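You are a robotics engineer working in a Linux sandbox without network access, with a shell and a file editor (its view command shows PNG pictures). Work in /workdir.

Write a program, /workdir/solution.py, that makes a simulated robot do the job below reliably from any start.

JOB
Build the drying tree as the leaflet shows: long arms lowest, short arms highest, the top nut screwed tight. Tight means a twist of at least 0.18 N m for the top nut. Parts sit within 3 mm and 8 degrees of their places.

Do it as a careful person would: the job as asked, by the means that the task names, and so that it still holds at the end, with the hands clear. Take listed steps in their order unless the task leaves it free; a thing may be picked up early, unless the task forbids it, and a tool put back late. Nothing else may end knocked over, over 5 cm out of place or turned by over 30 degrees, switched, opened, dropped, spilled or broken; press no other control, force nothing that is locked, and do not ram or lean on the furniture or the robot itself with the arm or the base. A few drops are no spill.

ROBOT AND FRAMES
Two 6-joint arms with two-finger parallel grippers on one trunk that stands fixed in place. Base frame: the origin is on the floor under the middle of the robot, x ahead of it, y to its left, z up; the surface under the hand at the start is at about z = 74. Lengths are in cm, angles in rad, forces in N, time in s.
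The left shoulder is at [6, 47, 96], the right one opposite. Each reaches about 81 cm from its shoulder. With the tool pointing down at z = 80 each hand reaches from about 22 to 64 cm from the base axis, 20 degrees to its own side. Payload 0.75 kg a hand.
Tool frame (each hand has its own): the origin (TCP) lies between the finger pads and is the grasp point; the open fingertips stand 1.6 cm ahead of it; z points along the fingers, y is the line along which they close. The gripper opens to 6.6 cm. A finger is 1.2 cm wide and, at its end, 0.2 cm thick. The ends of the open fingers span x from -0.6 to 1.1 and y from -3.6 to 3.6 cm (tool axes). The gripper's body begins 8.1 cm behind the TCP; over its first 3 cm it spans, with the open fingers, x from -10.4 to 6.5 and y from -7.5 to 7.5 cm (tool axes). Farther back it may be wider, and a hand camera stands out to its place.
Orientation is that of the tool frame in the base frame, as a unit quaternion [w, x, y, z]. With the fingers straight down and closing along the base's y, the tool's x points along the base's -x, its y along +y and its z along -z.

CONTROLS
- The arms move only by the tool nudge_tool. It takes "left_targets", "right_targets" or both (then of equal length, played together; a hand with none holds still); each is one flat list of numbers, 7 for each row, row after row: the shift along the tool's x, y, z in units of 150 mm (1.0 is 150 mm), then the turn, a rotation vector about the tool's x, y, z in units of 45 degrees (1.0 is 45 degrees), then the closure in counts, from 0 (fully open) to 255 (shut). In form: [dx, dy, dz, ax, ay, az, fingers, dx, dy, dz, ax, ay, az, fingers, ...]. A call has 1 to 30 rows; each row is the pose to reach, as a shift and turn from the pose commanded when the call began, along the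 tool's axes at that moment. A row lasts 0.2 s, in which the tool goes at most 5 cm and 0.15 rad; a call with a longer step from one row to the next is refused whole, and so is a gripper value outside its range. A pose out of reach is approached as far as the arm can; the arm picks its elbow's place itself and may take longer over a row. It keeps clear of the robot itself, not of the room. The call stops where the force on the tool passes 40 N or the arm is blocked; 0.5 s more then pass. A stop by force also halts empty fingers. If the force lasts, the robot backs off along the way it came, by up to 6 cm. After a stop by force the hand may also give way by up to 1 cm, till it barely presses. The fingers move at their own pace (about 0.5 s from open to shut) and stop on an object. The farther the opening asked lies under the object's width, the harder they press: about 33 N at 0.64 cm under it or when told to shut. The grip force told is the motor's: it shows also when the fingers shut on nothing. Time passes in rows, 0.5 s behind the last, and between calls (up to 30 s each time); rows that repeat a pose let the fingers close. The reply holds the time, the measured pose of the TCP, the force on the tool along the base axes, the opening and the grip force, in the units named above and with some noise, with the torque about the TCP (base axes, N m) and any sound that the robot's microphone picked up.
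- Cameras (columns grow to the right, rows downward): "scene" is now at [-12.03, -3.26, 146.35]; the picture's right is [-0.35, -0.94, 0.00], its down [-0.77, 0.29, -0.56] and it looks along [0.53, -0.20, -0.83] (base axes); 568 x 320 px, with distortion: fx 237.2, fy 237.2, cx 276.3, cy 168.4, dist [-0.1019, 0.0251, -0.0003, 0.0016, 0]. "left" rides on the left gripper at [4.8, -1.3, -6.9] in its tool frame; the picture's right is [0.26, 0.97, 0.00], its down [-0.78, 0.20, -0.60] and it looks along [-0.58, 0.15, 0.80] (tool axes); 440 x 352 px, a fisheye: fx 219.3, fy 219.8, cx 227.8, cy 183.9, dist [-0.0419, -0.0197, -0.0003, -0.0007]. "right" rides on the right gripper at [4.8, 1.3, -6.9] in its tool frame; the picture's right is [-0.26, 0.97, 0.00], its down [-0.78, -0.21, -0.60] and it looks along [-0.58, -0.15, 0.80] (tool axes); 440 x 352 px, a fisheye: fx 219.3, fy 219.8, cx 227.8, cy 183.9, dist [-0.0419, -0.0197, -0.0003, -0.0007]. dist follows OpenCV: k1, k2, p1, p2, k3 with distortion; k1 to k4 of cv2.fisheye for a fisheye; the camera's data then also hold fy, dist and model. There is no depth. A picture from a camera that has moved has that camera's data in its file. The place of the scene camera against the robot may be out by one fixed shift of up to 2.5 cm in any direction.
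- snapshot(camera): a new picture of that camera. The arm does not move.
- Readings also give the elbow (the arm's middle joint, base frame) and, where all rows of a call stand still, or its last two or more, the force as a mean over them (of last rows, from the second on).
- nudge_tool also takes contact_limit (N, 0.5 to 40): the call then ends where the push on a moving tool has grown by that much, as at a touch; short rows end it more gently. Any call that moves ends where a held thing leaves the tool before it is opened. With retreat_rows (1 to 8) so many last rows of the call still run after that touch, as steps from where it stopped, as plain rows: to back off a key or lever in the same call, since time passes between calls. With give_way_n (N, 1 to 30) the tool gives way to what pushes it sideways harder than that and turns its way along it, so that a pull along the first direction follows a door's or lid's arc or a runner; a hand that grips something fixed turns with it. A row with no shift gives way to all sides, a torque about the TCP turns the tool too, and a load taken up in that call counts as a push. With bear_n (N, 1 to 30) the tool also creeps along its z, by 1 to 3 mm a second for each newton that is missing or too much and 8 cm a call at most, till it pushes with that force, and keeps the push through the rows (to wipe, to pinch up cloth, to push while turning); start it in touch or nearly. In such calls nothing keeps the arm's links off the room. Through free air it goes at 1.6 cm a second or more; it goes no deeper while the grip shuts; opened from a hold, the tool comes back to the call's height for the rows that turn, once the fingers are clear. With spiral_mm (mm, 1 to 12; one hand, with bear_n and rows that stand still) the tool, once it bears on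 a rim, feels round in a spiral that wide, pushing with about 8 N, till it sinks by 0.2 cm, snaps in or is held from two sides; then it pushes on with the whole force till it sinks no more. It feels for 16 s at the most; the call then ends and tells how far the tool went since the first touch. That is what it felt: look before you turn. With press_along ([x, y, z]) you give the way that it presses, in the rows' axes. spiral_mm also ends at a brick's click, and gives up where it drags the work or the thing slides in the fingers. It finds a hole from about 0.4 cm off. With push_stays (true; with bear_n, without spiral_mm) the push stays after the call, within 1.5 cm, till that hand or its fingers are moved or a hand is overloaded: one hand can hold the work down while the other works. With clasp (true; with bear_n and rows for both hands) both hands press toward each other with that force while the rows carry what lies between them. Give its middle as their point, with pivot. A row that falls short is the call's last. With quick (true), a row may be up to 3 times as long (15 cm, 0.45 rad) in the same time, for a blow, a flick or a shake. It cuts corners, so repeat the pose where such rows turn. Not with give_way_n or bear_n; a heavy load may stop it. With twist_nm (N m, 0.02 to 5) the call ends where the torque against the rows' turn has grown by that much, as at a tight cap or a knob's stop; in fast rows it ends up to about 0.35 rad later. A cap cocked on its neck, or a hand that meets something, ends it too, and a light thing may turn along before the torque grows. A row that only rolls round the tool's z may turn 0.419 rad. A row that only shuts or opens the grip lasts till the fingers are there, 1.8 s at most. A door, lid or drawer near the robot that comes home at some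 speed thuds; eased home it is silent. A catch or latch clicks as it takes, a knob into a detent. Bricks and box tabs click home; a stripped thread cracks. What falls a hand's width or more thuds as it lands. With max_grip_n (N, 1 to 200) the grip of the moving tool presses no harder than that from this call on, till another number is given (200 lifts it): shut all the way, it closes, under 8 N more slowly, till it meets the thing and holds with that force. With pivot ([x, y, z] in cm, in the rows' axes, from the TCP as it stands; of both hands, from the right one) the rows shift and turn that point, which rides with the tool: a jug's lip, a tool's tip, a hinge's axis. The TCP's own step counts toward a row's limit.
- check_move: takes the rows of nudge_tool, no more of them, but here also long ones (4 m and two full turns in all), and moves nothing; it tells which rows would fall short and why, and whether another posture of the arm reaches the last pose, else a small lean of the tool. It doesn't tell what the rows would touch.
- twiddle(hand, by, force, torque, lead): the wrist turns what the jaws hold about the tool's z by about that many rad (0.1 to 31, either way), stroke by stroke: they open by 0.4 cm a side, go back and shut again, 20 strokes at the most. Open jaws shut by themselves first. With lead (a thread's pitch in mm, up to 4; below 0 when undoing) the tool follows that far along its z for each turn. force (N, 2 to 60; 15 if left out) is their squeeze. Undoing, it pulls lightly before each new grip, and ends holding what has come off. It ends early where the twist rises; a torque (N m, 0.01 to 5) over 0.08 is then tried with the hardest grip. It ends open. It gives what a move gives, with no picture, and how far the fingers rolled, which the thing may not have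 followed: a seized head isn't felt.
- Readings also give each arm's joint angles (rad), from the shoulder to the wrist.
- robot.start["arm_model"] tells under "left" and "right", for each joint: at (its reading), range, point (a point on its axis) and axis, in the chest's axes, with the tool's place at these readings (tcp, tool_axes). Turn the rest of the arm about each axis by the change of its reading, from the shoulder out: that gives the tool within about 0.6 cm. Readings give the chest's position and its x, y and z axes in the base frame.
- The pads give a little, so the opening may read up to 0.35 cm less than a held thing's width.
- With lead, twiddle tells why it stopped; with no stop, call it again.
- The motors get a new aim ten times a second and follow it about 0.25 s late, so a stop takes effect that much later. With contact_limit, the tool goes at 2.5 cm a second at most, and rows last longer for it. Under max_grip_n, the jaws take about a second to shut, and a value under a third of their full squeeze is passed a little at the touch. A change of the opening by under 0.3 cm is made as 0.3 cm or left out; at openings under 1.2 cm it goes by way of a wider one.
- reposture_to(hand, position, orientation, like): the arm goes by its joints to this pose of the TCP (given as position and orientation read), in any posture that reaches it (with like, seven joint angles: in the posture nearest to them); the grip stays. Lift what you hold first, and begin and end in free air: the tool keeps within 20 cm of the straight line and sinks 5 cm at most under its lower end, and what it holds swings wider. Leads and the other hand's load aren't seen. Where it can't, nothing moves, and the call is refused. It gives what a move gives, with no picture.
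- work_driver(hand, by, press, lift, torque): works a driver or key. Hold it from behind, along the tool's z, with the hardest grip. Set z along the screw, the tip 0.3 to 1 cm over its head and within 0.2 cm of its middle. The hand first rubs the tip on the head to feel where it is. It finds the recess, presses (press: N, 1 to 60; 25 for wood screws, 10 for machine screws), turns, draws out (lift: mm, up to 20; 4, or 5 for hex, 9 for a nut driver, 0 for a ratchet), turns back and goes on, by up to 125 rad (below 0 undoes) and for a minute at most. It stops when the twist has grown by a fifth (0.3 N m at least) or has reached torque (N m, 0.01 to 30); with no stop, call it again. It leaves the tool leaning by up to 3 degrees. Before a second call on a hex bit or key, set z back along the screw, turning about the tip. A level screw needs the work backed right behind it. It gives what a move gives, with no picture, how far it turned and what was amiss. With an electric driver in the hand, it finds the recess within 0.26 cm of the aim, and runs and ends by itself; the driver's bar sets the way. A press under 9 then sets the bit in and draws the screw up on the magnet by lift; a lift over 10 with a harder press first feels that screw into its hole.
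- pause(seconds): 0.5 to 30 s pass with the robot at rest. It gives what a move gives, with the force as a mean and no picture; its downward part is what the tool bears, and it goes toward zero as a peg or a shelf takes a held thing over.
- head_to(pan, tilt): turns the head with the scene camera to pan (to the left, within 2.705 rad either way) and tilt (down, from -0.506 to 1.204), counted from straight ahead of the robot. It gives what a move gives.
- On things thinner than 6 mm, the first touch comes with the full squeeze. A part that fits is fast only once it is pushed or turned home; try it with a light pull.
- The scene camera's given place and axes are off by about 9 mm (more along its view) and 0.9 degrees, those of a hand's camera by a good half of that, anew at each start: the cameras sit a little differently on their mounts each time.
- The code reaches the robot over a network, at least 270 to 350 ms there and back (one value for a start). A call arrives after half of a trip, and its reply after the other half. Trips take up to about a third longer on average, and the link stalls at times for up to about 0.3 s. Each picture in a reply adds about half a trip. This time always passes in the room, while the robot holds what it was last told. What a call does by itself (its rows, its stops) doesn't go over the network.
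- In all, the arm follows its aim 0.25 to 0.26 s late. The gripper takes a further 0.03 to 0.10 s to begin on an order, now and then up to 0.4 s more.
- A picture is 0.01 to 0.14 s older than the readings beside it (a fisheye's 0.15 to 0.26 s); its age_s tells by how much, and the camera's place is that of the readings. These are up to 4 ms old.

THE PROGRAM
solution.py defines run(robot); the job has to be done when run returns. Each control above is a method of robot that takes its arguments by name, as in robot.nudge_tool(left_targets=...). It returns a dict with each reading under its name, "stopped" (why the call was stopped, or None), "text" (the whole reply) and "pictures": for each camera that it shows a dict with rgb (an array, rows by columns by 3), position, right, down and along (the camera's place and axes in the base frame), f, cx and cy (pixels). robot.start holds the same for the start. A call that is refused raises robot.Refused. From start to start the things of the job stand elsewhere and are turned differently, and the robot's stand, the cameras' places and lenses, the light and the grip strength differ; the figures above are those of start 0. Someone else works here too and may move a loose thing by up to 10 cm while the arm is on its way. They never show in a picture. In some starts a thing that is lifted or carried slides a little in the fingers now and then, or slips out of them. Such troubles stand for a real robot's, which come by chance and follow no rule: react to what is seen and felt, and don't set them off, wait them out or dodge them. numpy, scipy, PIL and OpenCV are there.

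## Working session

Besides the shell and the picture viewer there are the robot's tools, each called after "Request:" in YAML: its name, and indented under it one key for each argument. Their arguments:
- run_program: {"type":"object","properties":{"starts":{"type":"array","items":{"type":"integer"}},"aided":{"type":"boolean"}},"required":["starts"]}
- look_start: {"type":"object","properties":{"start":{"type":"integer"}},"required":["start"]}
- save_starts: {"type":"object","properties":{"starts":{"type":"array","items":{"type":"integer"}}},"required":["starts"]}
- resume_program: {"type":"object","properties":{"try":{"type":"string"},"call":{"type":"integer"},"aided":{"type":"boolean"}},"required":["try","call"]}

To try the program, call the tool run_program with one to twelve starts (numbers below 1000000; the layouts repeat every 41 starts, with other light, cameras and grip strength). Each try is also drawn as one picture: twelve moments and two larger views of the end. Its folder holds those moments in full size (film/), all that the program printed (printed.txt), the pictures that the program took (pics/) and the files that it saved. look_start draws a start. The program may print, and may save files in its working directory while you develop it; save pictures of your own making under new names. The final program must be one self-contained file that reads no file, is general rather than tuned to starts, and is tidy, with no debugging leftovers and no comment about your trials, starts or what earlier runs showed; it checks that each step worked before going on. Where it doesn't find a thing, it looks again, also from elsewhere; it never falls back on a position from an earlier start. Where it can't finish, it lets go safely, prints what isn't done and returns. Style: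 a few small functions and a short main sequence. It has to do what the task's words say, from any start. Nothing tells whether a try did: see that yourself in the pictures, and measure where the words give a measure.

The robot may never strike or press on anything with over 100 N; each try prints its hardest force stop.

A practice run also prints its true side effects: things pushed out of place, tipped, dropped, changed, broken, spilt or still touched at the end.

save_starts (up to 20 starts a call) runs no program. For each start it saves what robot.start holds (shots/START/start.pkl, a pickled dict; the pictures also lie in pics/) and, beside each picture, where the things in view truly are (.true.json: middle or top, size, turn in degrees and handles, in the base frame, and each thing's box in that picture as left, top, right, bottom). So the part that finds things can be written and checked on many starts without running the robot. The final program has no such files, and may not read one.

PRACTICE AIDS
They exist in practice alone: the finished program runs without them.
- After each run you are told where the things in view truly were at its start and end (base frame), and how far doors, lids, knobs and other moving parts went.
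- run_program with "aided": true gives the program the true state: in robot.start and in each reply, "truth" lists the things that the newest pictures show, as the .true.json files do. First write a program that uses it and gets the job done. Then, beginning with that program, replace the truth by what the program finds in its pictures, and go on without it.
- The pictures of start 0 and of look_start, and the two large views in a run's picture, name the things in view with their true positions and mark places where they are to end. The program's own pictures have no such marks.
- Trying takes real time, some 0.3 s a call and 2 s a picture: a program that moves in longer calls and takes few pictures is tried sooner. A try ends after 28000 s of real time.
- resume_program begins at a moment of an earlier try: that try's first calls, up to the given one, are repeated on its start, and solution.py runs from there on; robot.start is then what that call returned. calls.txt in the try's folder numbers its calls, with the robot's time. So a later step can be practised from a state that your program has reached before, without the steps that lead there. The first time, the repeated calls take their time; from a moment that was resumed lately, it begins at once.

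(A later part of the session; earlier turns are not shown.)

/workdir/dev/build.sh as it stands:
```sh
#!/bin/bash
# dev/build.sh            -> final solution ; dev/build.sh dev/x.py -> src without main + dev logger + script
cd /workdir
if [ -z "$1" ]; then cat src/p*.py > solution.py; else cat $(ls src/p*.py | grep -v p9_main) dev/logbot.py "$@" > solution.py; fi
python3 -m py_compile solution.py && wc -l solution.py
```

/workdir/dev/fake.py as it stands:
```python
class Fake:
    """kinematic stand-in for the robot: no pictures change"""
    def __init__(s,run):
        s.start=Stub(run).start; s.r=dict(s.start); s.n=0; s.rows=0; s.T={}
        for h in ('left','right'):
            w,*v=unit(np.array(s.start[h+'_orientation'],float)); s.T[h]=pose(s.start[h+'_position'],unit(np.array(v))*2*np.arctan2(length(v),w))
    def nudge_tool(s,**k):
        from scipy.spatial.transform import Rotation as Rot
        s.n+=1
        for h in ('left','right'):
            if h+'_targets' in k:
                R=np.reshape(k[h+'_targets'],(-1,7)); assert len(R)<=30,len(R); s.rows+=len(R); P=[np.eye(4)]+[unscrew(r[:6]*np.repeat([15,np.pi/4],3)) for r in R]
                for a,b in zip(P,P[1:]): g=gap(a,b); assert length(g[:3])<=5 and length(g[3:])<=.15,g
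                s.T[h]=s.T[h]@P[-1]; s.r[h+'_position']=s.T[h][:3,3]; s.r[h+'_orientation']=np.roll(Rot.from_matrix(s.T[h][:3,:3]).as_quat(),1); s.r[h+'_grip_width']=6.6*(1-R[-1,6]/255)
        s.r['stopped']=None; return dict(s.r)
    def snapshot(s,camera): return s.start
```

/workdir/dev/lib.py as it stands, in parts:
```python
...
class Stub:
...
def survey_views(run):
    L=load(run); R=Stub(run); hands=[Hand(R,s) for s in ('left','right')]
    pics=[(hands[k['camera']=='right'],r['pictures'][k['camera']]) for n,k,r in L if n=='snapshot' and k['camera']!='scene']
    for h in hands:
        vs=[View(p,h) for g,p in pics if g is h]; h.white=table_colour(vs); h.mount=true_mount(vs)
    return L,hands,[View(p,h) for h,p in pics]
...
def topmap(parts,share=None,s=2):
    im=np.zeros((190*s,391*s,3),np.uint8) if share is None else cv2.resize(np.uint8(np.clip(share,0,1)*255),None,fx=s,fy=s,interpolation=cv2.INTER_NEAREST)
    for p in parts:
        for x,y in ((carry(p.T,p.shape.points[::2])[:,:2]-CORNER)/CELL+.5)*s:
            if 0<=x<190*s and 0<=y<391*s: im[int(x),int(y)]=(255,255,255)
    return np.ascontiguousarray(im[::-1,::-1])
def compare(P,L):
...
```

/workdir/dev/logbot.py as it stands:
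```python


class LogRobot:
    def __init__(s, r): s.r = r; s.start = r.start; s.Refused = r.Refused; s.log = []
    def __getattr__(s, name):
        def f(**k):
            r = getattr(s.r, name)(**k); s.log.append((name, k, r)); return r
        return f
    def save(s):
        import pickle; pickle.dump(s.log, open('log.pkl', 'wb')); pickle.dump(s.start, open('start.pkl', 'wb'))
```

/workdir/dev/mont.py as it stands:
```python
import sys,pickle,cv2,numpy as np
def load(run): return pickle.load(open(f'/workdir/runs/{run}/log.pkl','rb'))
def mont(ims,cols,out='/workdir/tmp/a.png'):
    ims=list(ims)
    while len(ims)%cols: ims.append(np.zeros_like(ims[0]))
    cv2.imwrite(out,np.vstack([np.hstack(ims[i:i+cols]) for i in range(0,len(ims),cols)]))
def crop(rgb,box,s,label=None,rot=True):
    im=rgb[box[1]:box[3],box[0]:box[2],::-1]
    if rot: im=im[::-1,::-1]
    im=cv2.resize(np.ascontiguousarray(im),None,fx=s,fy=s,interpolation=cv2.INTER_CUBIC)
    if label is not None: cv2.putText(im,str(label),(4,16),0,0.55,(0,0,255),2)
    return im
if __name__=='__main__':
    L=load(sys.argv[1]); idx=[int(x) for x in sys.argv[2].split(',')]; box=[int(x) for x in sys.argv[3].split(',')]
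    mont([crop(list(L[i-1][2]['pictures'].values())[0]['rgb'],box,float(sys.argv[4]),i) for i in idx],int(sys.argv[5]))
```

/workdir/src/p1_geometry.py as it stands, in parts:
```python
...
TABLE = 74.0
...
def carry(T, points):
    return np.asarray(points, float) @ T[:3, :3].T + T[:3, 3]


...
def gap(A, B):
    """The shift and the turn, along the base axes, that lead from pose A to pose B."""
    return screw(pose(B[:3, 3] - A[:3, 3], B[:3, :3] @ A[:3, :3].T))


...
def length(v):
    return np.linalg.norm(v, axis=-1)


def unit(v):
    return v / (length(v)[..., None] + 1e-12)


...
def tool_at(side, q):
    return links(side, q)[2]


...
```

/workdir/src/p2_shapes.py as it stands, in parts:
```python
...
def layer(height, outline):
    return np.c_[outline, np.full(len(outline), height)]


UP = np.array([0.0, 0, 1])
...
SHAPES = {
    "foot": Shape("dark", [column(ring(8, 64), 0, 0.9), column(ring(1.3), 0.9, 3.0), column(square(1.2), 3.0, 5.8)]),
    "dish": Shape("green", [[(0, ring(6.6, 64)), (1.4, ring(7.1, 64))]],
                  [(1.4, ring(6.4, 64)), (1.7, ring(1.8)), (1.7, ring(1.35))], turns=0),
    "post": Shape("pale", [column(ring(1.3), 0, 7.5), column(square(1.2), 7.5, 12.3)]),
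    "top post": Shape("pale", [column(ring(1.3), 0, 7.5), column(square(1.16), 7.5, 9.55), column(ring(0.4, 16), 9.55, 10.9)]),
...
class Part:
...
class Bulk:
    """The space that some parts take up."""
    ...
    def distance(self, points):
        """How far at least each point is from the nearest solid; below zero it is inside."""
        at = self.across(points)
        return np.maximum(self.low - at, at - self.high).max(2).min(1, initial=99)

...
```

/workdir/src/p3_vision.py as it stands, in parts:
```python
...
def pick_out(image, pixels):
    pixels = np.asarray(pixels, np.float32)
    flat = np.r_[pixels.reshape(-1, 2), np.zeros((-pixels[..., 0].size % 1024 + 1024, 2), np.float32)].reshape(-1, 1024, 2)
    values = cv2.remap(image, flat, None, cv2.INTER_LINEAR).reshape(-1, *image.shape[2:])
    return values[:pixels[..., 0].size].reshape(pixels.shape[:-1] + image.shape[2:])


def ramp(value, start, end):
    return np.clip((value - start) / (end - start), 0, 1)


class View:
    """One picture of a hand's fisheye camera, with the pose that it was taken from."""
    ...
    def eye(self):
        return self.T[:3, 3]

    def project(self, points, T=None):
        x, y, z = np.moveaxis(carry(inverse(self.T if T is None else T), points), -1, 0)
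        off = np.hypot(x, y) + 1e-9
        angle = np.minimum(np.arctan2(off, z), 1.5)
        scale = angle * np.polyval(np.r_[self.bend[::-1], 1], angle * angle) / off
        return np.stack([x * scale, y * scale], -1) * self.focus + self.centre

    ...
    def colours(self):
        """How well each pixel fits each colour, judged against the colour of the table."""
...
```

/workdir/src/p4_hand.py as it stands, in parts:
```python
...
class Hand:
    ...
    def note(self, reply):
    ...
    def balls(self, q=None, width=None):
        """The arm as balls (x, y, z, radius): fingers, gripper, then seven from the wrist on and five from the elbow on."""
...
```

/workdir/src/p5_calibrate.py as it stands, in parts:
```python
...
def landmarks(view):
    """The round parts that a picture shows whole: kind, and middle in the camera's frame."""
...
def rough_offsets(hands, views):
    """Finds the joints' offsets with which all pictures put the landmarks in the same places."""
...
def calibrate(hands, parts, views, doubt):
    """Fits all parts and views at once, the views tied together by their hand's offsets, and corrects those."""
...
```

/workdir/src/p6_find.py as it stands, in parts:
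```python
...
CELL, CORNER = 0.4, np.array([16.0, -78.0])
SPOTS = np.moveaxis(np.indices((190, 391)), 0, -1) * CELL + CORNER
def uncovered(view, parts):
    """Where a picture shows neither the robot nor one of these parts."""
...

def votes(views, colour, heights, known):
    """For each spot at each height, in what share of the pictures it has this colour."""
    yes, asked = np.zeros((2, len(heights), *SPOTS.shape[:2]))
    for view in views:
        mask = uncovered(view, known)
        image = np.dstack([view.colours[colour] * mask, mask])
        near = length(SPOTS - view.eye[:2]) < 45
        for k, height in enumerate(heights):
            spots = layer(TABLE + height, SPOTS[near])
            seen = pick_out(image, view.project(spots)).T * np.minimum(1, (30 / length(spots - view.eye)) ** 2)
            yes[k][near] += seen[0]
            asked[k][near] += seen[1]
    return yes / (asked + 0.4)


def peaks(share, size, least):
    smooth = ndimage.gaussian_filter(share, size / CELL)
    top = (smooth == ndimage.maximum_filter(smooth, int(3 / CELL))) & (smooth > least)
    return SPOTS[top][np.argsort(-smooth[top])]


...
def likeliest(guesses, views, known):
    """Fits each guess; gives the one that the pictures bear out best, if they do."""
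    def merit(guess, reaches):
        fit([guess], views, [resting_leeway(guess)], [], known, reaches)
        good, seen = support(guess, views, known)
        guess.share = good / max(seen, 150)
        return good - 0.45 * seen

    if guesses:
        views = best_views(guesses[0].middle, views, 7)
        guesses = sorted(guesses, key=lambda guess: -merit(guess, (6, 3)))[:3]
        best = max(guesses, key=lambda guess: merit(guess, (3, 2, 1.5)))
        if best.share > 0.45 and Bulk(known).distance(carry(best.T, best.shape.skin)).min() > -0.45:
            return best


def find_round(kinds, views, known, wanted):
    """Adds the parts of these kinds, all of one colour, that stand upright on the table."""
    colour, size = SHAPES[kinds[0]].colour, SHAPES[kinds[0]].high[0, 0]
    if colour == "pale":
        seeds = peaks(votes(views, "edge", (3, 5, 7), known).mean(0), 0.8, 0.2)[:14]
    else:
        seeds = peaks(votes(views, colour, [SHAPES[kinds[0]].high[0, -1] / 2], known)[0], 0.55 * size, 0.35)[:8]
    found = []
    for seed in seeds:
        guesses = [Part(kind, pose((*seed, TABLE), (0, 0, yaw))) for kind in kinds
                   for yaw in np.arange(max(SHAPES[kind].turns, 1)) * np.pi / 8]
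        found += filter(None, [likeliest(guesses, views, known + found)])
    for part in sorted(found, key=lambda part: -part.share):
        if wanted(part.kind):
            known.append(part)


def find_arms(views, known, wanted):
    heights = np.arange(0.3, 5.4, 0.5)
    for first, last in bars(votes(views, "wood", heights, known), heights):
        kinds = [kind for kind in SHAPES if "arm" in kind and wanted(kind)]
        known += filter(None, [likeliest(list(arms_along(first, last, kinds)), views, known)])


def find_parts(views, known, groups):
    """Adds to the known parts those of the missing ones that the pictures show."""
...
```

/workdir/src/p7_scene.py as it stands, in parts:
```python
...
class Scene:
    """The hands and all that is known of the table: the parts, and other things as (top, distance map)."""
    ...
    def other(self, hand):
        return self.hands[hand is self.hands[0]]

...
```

```bash
cd /workdir && python3 - <<'E'
s=open('/workdir/src/p6_find.py').read()
a=s.index('def votes('); b=s.index('def peaks(')
s=s[:a]+'''def votes(views, known, heights, test):
    """For each spot at each height, the share of the pictures in which it passes a test."""
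    yes, asked = np.zeros((2, len(heights), *SPOTS.shape[:2]))
    for view in views:
        mask, near = uncovered(view, known), length(SPOTS - view.eye[:2]) < 42
        for k, height in enumerate(heights):
            spots = layer(TABLE + height, SPOTS[near])
            pixels = view.project(spots)
            weight = pick_out(mask, pixels) * np.minimum(1, (30 / length(spots - view.eye)) ** 2)
            seen = weight > 0
            weight[seen], passed = weight[seen], np.zeros(len(spots))
            passed[seen] = test(view, spots[seen], pixels[seen])
            yes[k][near] += weight * passed
            asked[k][near] += weight
    return yes / (asked + 0.4)


def coloured(colour):
    return lambda view, spots, pixels: pick_out(view.colours[colour], pixels)


def flanked(view, spots, pixels):
    """The test for a post's axis: it is pale, with an upright edge on either side."""
    side = view.project(spots + 1.3 * unit(np.cross(UP, spots - view.eye))) - pixels
    step = [length(pick_out(view.rgb, pixels + way + 1.7 * unit(way)) - pick_out(view.rgb, pixels + way - 1.7 * unit(way)))
            for way in (side, -side)]
    return np.sqrt(ramp(step[0], 4, 22) * ramp(step[1], 4, 22)) * pick_out(view.colours["pale"], pixels)


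'''+s[b:]
s=s.replace('''peaks(votes(views, "edge", (3, 5, 7), known).mean(0), 0.8, 0.2)[:14]''','''peaks(votes(views, known, (1.5, 4, 6.5), flanked).mean(0), 0.2, 0.3)[:10]''')
s=s.replace('''votes(views, colour, [SHAPES[kinds[0]].high[0, -1] / 2], known)''','''votes(views, known, [SHAPES[kinds[0]].high[0, -1] / 2], coloured(colour))''')
s=s.replace('''votes(views, "wood", heights, known)''','''votes(views, known, heights, coloured("wood"))''')
s=s.replace('''            seen = weight > 0
            weight[seen], passed = weight[seen], np.zeros(len(spots))
''','''            seen, passed = weight > 0, np.zeros(len(spots))
''')
open('/workdir/src/p6_find.py','w').write(s)
E
cat > tmp/t.py <<'E'
exec(open('/workdir/dev/lib.py').read())
ims=[]
for s in (2,17,37,40,12,3):
    t0=time.time(); L,hands,views=survey_views(f'010_start{s}'); rough_offsets(hands,views); P=[]; T0=[v.T for v in views]
    print('  landmarks',[''.join(k[0] for k,_ in landmarks(v)) for v in views])
    find_parts(views,P,('foot','dish','hub')); t1=time.time(); n1=len(P)
    for d in (.5,.2): calibrate(hands,P,views,d)
    t2=time.time(); find_parts(views,P,('foot','dish','hub','nut','post')); t3=time.time(); find_parts(views,P,('arm','arm')); t4=time.time(); calibrate(hands,P,views,.2)
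    print(s,n1,len(P),np.diff([t0,t1,t2,t3,t4,time.time()]),' '.join(f'{p.kind[:3]}{p.share:.2f}' for p in P)); print('   ',compare(P,L))
    print('  rough err',np.sqrt(np.mean([gap(a,v.T)**2 for a,v in zip(T0,views)],0))*[1,1,1,57,57,57],'resid',np.sqrt(np.mean([gap(tool_at(v.hand.side,v.read+v.hand.offset)@v.hand.mount,v.T)**2 for v in views],0))*[1,1,1,57,57,57])
    ims.append(topmap(P,np.dstack([votes(views,[],(1.5,4,6.5),flanked).mean(0)*1.5,votes(views,[],[2],coloured('rack'))[0],votes(views,[],(.6,3.1),coloured('wood')).max(0)])))
mont(ims,2)
E
python3 tmp/t.py
```

```text
  landmarks ['d', '', 'd', '', '', '', '', 'd', '', 'd', 'd', '', '', 'fhh', 'fh', '', 'fh', 'fh', 'dh', 'fh', 'h', 'h', 'hh', 'fh', 'h', '']
2 4 20 [3.56 1.12 3.64 7.15 4.21] foo0.59 dis0.71 hub0.82 hub0.65 nut0.65 pos0.76 top0.75 pos0.74 lon0.82 lon0.70 lon0.82 lon0.73 med0.69 med0.49 sho0.85 med0.74 med0.83 sho0.65 sho0.75 sho0.61
    ['BAD hub [25.6, -61.9, 75.0] d=[22.31 21.71  0.03] tilt 0/0 yaw 38', 'BAD medium arm [27.5, -39.0, 76.5] d=[0.7  0.08 0.97] tilt 179/0 yaw 1']
  rough err [0.28 0.21 0.27 0.47 0.65 0.4 ] resid [0.12 0.12 0.09 0.24 0.28 0.13]
  landmarks ['', 'f', 'd', 'f', '', 'd', '', '', 'd', 'd', '', '', '', 'h', '', 'h', 'hh', 'h', 'hh', 'h', 'h', 'hh', 'h', 'fd', 'f', 'fh']
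17 4 21 [2.12 1.05 3.49 9.49 4.14] foo0.50 dis0.57 hub0.64 hub0.57 hub0.62 nut0.80 pos0.79 pos0.76 top0.74 lon0.67 med0.84 lon0.80 med0.75 lon0.78 med0.60 med0.72 lon0.71 sho0.74 sho0.75 sho0.54 sho0.56
    ['BAD medium arm [46.5, -18.4, 74.6] d=[-7.93  1.06  2.83] tilt 178/90 yaw -91']
  rough err [0.41 0.44 0.42 0.65 1.03 0.88] resid [0.13 0.12 0.1  0.41 0.4  0.15]
  landmarks ['', '', '', '', '', '', 'd', '', '', '', '', '', 'd', 'h', 'h', '', 'hh', 'd', 'hh', 'h', '', 'h', 'hh', 'f', 'h', 'h']
37 5 21 [ 3.16  1.23  3.15 11.65  4.19] foo0.53 dis0.54 hub0.75 hub0.66 hub0.58 nut0.69 pos0.73 top0.71 pos0.64 med0.73 lon0.74 lon0.64 lon0.65 med0.72 lon0.71 med0.75 sho0.70 sho0.52 sho0.57 med0.61 sho0.49
    ['BAD long arm [31.9, 20.3, 76.5] d=[0.38 0.06 1.  ] tilt 178/0 yaw -180', 'BAD medium arm [28.2, 30.6, 76.5] d=[ 5.62 -9.92  1.06] tilt 176/0 yaw 180']
  rough err [0.41 0.4  0.17 0.59 0.56 0.63] resid [0.11 0.13 0.08 0.25 0.32 0.11]
  landmarks ['h', '', 'd', 'f', 'h', '', '', '', '', 'd', 'dh', '', '', 'hh', 'f', 'h', 'hh', 'f', 'h', 'h', 'hh', '', 'hh', 'dh', 'h', 'fh']
40 5 21 [2.28 1.33 3.18 6.78 4.43] foo0.58 dis0.59 hub0.79 hub0.67 hub0.56 nut0.82 pos0.82 pos0.75 top0.72 med0.70 lon0.86 lon0.74 lon0.76 lon0.83 sho0.75 med0.72 med0.72 med0.68 sho0.68 sho0.72 sho0.69
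    []
  rough err [0.3  0.34 0.29 0.58 0.93 0.23] resid [0.09 0.08 0.1  0.28 0.38 0.12]
  landmarks ['dh', '', '', 'd', '', 'd', 'dh', 'd', 'fd', 'fh', 'f', 'fh', 'h', 'h', 'h', 'hh', 'hh', 'hh', 'fdhh', 'h', '', '', 'h', 'hh', '', 'h']
12 5 21 [2.49 1.37 3.16 7.27 4.57] foo0.62 dis0.70 hub0.70 hub0.56 hub0.53 nut0.83 top0.79 pos0.76 pos0.72 lon0.77 lon0.78 lon0.74 lon0.80 sho0.66 med0.78 med0.63 med0.78 med0.79 sho0.79 sho0.72 sho0.73
    []
  rough err [0.29 0.28 0.29 0.53 0.62 0.46] resid [0.19 0.18 0.1  0.41 0.51 0.19]
  landmarks ['', 'fh', '', '', 'hh', 'd', '', '', 'd', '', '', '', 'd', '', 'hh', '', 'hh', 'h', '', 'h', 'fh', 'hh', 'h', 'fdh', 'fh', 'fhh']
3 5 21 [2.94 1.28 3.22 9.66 4.11] foo0.51 dis0.48 hub0.70 hub0.67 hub0.47 nut0.76 top0.73 pos0.69 pos0.68 lon0.72 med0.59 lon0.71 lon0.66 lon0.68 med0.60 med0.70 med0.65 sho0.52 sho0.55 sho0.50 sho0.50
    ['BAD long arm [30.9, -23.0, 76.5] d=[ 0.76 -3.42  0.07] tilt 0/0 yaw 0', 'BAD medium arm [31.2, 31.8, 76.5] d=[ 0.69 -3.17  0.07] tilt 1/0 yaw 0', 'BAD medium arm [28.1, -33.5, 76.5] d=[1.64 3.62 0.07] tilt 2/0 yaw 0']
  rough err [0.21 0.27 0.16 0.66 0.44 0.45] resid [0.1  0.11 0.09 0.35 0.37 0.16]
```

View /workdir/tmp/a.png

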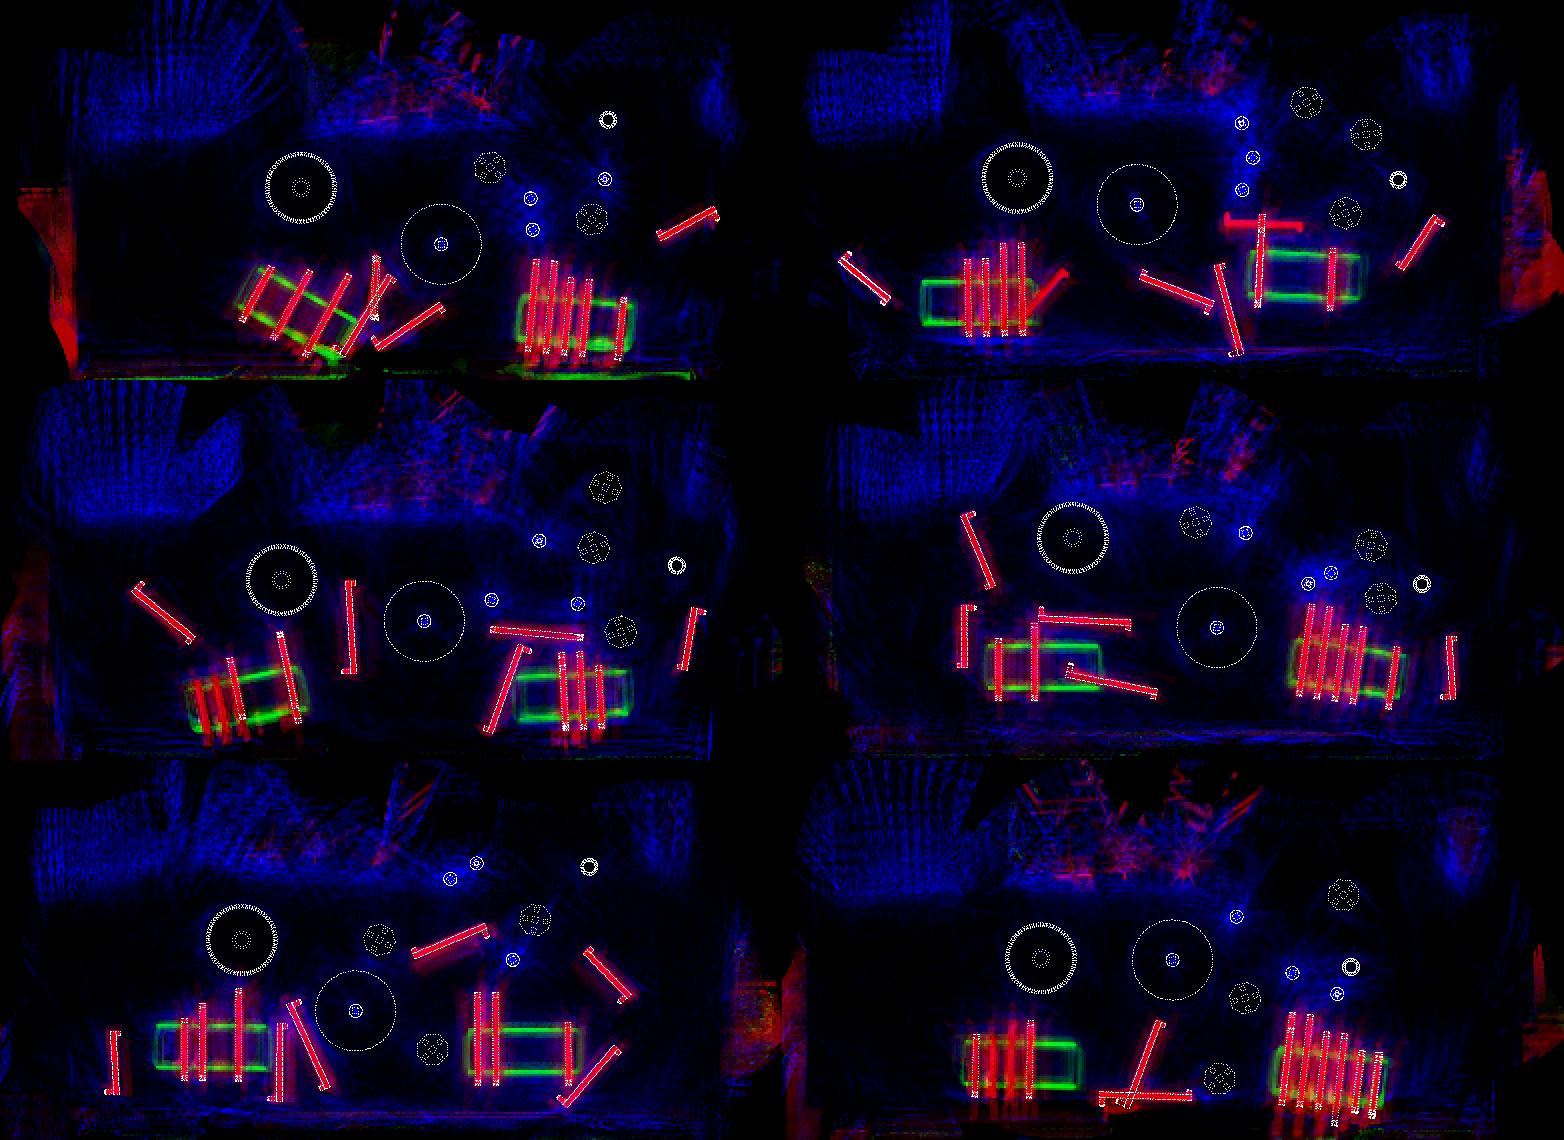

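```bash
cd /workdir && cat > dev/logbot.py <<'E'


# ---- dev only
import pickle, time, traceback
np.set_printoptions(suppress=True, linewidth=200, precision=2)
class LogRobot:
    def __init__(s, r, start=None, base=0): s.r = r; s.start = start or r.start; s.Refused = r.Refused; s.log = []; s.base = base; s.states = {}; s.views = []
    def __getattr__(s, name):
        def f(**k):
            r = getattr(s.r, name)(**k); s.log.append((name, k, r)); return r
        return f
    @property
    def n(s): return s.base + len(s.log)
    def save(s):
        pickle.dump(s.log, open('log.pkl', 'wb')); pickle.dump(s.start, open('start.pkl', 'wb')); pickle.dump(s.states, open('states.pkl', 'wb'))
HAND_KEYS = ('offset', 'lead', 'closure', 'mount', 'white', 'read', 'width', 'hold', 'force', 'reply')
def state_of(scene):
    ix = lambda p: None if p is None else scene.parts.index(p)
    return dict(hands=[{**{k: getattr(h, k) for k in HAND_KEYS}, 'held': ix(h.held)} for h in scene.hands], parts=[(p.kind, p.T.copy()) for p in scene.parts],
                tree=[ix(p) for p in scene.tree], things=scene.things if len(scene.robot.states) == 0 or scene.things is not getattr(scene, '_saved', None) else scene._saved)
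def mark(scene, label=''):
    scene.robot.states[scene.robot.n] = state_of(scene); scene._saved = scene.things
    if label: print(f'[{scene.robot.n}] {label}')
def set_state(scene, st):
    scene.parts = [Part(k, T) for k, T in st['parts']]; scene.tree = [scene.parts[i] for i in st['tree']]; scene.things = st['things']
    for h, d in zip(scene.hands, st['hands']):
        for k in HAND_KEYS: setattr(h, k, d[k])
        h.held = None if d['held'] is None else scene.parts[d['held']]
def restored(robot, run, n):
    folder = f'/workdir/runs/{run}/'
    scene = Scene(LogRobot(robot, pickle.load(open(folder + 'start.pkl', 'rb')), n)); set_state(scene, pickle.load(open(folder + 'states.pkl', 'rb'))[n]); return scene
_look = Scene.look
def _logged_look(s, h):
    v = _look(s, h); mark(s); v.n = s.robot.n; return v
Scene.look = _logged_look
def guarded(scene, fn):
    t = time.time()
    try: fn(scene)
    except Exception: traceback.print_exc(limit=-4, file=__import__('sys').stdout)
    mark(scene, f'end; real {time.time() - t:.0f} s, cpu {time.process_time():.0f} s'); scene.robot.save()
E
cat >> dev/lib.py <<'E'
def session(run):
    """scene factory for a logged run: at(n) -> (scene, view or None)"""
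    ns=globals(); L=load(run); S=pickle.load(open(f'/workdir/runs/{run}/states.pkl','rb')); base=max(S)-len(L); R=Stub(run)
    def at(n):
        sc=Scene(R); set_state(sc,S[n]); name,k,r=L[n-base-1]; v=None
        if name=='snapshot': h=sc.hands[k['camera']=='right']; v=View(r['pictures'][h.side],h,sc.other(h).balls())
        return sc,v
    return L,S,base,at
_s=open('/workdir/dev/logbot.py').read(); exec(_s[:_s.index('_look = Scene.look')])
E
python3 - <<'E'
s=open('/workdir/src/p6_find.py').read()
s=s.replace('''        if best.share > 0.45 and Bulk(known).distance(carry(best.T, best.shape.skin)).min() > -0.45:
''','''        core = carry(best.T, best.shape.middle + 0.4 * (best.shape.skin - best.shape.middle))
        if best.share > 0.45 and Bulk(known).distance(core).min() > -0.2:
''')
open('/workdir/src/p6_find.py','w').write(s)
E
cat > tmp/t.py <<'E'
exec(open('/workdir/dev/lib.py').read())
for s in (40,12):
    run=f'010_start{s}'; L,hands,views=survey_views(run); rough_offsets(hands,views); P=[]
    find_parts(views,P,('foot','dish','hub'))
    for d in (.5,.2): calibrate(hands,P,views,d)
    find_parts(views,P,('foot','dish','hub','nut','post','arm','arm')); calibrate(hands,P,views,.2)
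    sc=Scene(LogRobot(type('R',(),dict(start=Stub(run).start,Refused=None))(),base=len(L))); sc.parts=P
    for h,g in zip(sc.hands,hands): h.offset,h.mount,h.white=g.offset,g.mount,g.white; h.note(L[-1][2])
    rack=votes(views,P,[2.2],coloured('rack'))[0]>.5; rack[:12]=0
    sc.things=[(TABLE+2.6,ndimage.distance_transform_edt(~rack)*CELL),(TABLE+30,(76-SPOTS[...,0]).clip(0))]
    mark(sc,'ok'); pickle.dump(sc.robot.states,open(f'runs/{run}/states.pkl','wb'))
    for i,p in enumerate(P): print(i,p.kind,p.T[:3,3],p.T[:3,0],p.T[:3,2])
E
python3 tmp/t.py; tail -3 runs/010_start40/calls.txt | cut -c1-200
```

```text
[60] ok
0 foot [42.28 -8.79 74.01] [ 1.   -0.06  0.  ] [-0. -0.  1.]
1 dish [60.23 20.03 74.01] [1.   0.06 0.  ] [-0. -0.  1.]
2 hub [ 48.08 -41.59  73.96] [1.   0.09 0.  ] [-0. -0.  1.]
3 hub [ 58.68 -39.65  74.  ] [ 0.97 -0.23  0.  ] [-0. -0.  1.]
4 hub [63.34 -4.57 73.99] [0.94 0.33 0.  ] [-0. -0.  1.]
5 nut [ 50.98 -49.8   74.02] [ 1.   -0.01  0.  ] [-0. -0.  1.]
6 post [ 61.21 -14.52  74.02] [0.98 0.2  0.  ] [-0.  0.  1.]
7 post [ 53.19 -31.61  74.  ] [ 0.7   0.71 -0.  ] [ 0. -0.  1.]
8 top post [ 51.07 -27.06  74.  ] [ 0.92 -0.39  0.  ] [-0. -0.  1.]
9 medium arm [ 27.59 -35.98  76.34] [ 0.99 -0.14  0.  ] [-0.   -0.01  1.  ]
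10 long arm [33.4  20.73 75.51] [-0.19 -0.98 -0.06] [-0.98  0.19  0.05]
11 long arm [ 28.61 -28.83  76.37] [ 0.99 -0.14  0.  ] [-0.  0.  1.]
12 long arm [44.68 26.36 74.57] [-0.05 -1.    0.  ] [-1.    0.05  0.01]
13 long arm [ 29.15 -25.25  76.34] [ 0.99 -0.14  0.  ] [-0.   -0.01  1.  ]
14 short arm [28.22 34.91 76.4 ] [ 1. -0.  0.] [-0.    0.01  1.  ]
15 medium arm [28.18 27.72 76.41] [ 1. -0.  0.] [-0. -0.  1.]
16 medium arm [64.48 41.19 74.68] [-0.92 -0.38 -0.01] [-0.38  0.92  0.01]
17 medium arm [ 28.11 -32.41  76.36] [ 0.99 -0.14  0.  ] [-0.  0.  1.]
18 short arm [ 26.57 -43.13  76.33] [ 0.99 -0.14  0.  ] [-0.   -0.01  1.  ]
19 short arm [ 28.5  -55.37  74.51] [1.   0.07 0.  ] [ 0.07 -1.    0.02]
20 short arm [46.22 41.19 74.63] [-1.   -0.01  0.  ] [-0.01  1.   -0.04]
[62] ok
0 foot [41.61  7.08 74.07] [ 1.   -0.08 -0.  ] [ 0. -0.  1.]
1 dish [55.8  29.85 73.98] [ 1.    0.02 -0.  ] [ 0. -0.  1.]
2 hub [55.82  2.31 73.98] [ 0.52  0.85 -0.  ] [0. 0. 1.]
3 hub [33.91 -8.34 74.03] [ 0.7   0.71 -0.  ] [0. 0. 1.]
4 hub [ 59.82 -28.86  73.97] [ 0.99 -0.16 -0.  ] [ 0. -0.  1.]
5 nut [ 70.44 -39.67  74.01] [ 1.   -0.06 -0.  ] [ 0. -0.  1.]
6 top post [ 71.13 -17.11  74.  ] [0.59 0.81 0.  ] [-0. -0.  1.]
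7 post [ 51.8  -24.36  74.02] [ 0.85  0.52 -0.  ] [0. 0. 1.]
8 post [ 68.02 -11.86  74.01] [ 0.71  0.7  -0.  ] [0. 0. 1.]
9 long arm [ 27.3  -20.98  76.47] [ 1.  0. -0.] [ 0.   -0.02  1.  ]
10 long arm [ 27.29 -17.41  76.46] [ 1.  0. -0.] [0.   0.02 1.  ]
11 long arm [28.15 30.55 76.55] [ 1.   -0.01 -0.  ] [0.   0.02 1.  ]
12 long arm [42.83 19.58 74.63] [-0.91 -0.41  0.  ] [-0.41  0.91  0.03]
13 short arm [28.2  41.35 76.55] [ 1. -0. -0.] [0.   0.01 1.  ]
14 medium arm [ 23.39 -34.73  74.67] [ 0.76 -0.65 -0.  ] [-0.65 -0.76 -0.02]
15 medium arm [28.17 37.71 76.59] [ 1.   -0.01 -0.01] [0.01 0.06 1.  ]
16 medium arm [ 57.83 -18.64  74.69] [-0.39  0.92 -0.  ] [ 0.92  0.39 -0.  ]
17 medium arm [24.06 22.92 74.72] [ 1.   -0.01 -0.  ] [-0.01 -1.   -0.  ]
18 short arm [ 44.46 -46.84  74.67] [0.71 0.7  0.  ] [ 0.7  -0.71 -0.02]
19 short arm [25.49 55.5  74.77] [ 1.    0.06 -0.01] [ 0.06 -1.   -0.02]
20 short arm [ 27.35 -35.48  76.46] [ 1.    0.01 -0.  ] [0. 0. 1.]
58 117.3 s nudge_tool
59 117.6 s snapshot
60 122.4 s nudge_tool
```

```bash
cd /workdir && ls -la . src dev runs && wc -l src/* dev/*.py
```

```text
.:
total 92
drwxr-xr-x 10 agent agent  4096 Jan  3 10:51 .
drwxr-xr-x 22 root  root   4096 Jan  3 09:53 ..
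drwxr-xr-x  2 agent agent  4096 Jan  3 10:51 __pycache__
drwxr-xr-x  2 agent agent  4096 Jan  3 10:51 dev
drwxr-xr-x  2 agent agent  4096 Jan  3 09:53 pics
drwxr-xr-x 22 agent agent  4096 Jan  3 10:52 runs
drwxr-xr-x 46 agent agent  4096 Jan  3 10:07 shots
-rw-r--r--  1 agent agent 45925 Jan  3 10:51 solution.py
drwxr-xr-x  2 agent agent  4096 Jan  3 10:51 src
drwxr-xr-x  3 agent agent  4096 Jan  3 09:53 start0
drwxr-xr-x  2 agent agent  4096 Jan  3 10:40 tmp

dev:
total 116
drwxr-xr-x  2 agent agent 4096 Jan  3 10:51 .
drwxr-xr-x 10 agent agent 4096 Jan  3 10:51 ..
-rw-r--r--  1 agent agent 3618 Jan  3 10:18 base0.py
-rwxr-xr-x  1 agent agent  319 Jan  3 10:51 build.sh
-rw-r--r--  1 agent agent 1197 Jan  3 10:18 c1.py
-rw-r--r--  1 agent agent  931 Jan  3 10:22 c2.py
-rw-r--r--  1 agent agent 1599 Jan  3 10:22 c3.py
-rw-r--r--  1 agent agent 1909 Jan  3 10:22 c4.py
-rw-r--r--  1 agent agent 1110 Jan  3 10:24 c5.py
-rw-r--r--  1 agent agent 4677 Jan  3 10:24 c6.py
-rw-r--r--  1 agent agent 1635 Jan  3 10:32 c7.py
-rw-r--r--  1 agent agent 1736 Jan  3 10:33 c8.py
-rw-r--r--  1 agent agent 2707 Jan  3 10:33 c9.py
-rw-r--r--  1 agent agent 4098 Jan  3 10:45 dims.py
-rw-r--r--  1 agent agent  500 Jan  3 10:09 e1.py
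-rw-r--r--  1 agent agent 1759 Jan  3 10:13 e2.py
-rw-r--r--  1 agent agent 2180 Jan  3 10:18 e3.py
-rw-r--r--  1 agent agent 2034 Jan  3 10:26 e4.py
-rw-r--r--  1 agent agent  904 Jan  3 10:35 e5.py
-rw-r--r--  1 agent agent  259 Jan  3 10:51 e6.py
-rw-r--r--  1 agent agent 1069 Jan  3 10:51 fake.py
-rw-r--r--  1 agent agent 3551 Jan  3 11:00 lib.py
-rw-r--r--  1 agent agent 2272 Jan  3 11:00 logbot.py
-rw-r--r--  1 agent agent  882 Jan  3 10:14 mont.py
-rw-r--r--  1 agent agent 8578 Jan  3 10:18 vis0.py

runs:
total 88
drwxr-xr-x 22 agent agent 4096 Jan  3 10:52 .
drwxr-xr-x 10 agent agent 4096 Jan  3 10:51 ..
drwxr-xr-x  3 agent agent 4096 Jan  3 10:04 002_start1
drwxr-xr-x  4 agent agent 4096 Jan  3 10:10 005_start17
drwxr-xr-x  4 agent agent 4096 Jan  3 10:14 006_start17
drwxr-xr-x  4 agent agent 4096 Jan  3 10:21 007_start3
drwxr-xr-x  4 agent agent 4096 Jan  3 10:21 007_start44
drwxr-xr-x  4 agent agent 4096 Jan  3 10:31 008_start7
drwxr-xr-x  4 agent agent 4096 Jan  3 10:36 009_start12
drwxr-xr-x  4 agent agent 4096 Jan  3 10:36 009_start17
drwxr-xr-x  4 agent agent 4096 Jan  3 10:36 009_start2
drwxr-xr-x  4 agent agent 4096 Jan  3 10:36 009_start21
drwxr-xr-x  4 agent agent 4096 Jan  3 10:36 009_start3
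drwxr-xr-x  4 agent agent 4096 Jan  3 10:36 009_start37
drwxr-xr-x  4 agent agent 4096 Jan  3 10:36 009_start40
drwxr-xr-x  4 agent agent 4096 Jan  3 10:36 009_start9
drwxr-xr-x  4 agent agent 4096 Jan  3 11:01 010_start12
drwxr-xr-x  4 agent agent 4096 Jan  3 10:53 010_start17
drwxr-xr-x  4 agent agent 4096 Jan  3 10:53 010_start2
drwxr-xr-x  4 agent agent 4096 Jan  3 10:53 010_start3
drwxr-xr-x  4 agent agent 4096 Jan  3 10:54 010_start37
drwxr-xr-x  4 agent agent 4096 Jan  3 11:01 010_start40

src:
total 72
drwxr-xr-x  2 agent agent 4096 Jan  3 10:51 .
drwxr-xr-x 10 agent agent 4096 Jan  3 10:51 ..
-rw-r--r--  1 agent agent 4122 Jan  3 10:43 p1_geometry.py
-rw-r--r--  1 agent agent 5474 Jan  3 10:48 p2_shapes.py
-rw-r--r--  1 agent agent 9507 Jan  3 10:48 p3_vision.py
-rw-r--r--  1 agent agent 6378 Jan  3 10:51 p4_hand.py
-rw-r--r--  1 agent agent 4740 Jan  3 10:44 p5_calibrate.py
-rw-r--r--  1 agent agent 7004 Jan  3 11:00 p6_find.py
-rw-r--r--  1 agent agent 8821 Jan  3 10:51 p7_scene.py
  121 src/p1_geometry.py
  111 src/p2_shapes.py
  168 src/p3_vision.py
  114 src/p4_hand.py
   86 src/p5_calibrate.py
  151 src/p6_find.py
  171 src/p7_scene.py
   78 dev/base0.py
   18 dev/c1.py
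   16 dev/c2.py
   26 dev/c3.py
   31 dev/c4.py
   19 dev/c5.py
   63 dev/c6.py
   24 dev/c7.py
   25 dev/c8.py
   35 dev/c9.py
   57 dev/dims.py
   12 dev/e1.py
   36 dev/e2.py
   37 dev/e3.py
   35 dev/e4.py
   17 dev/e5.py
    6 dev/e6.py
   16 dev/fake.py
   57 dev/lib.py
   40 dev/logbot.py
   15 dev/mont.py
  132 dev/vis0.py
 1717 total
```

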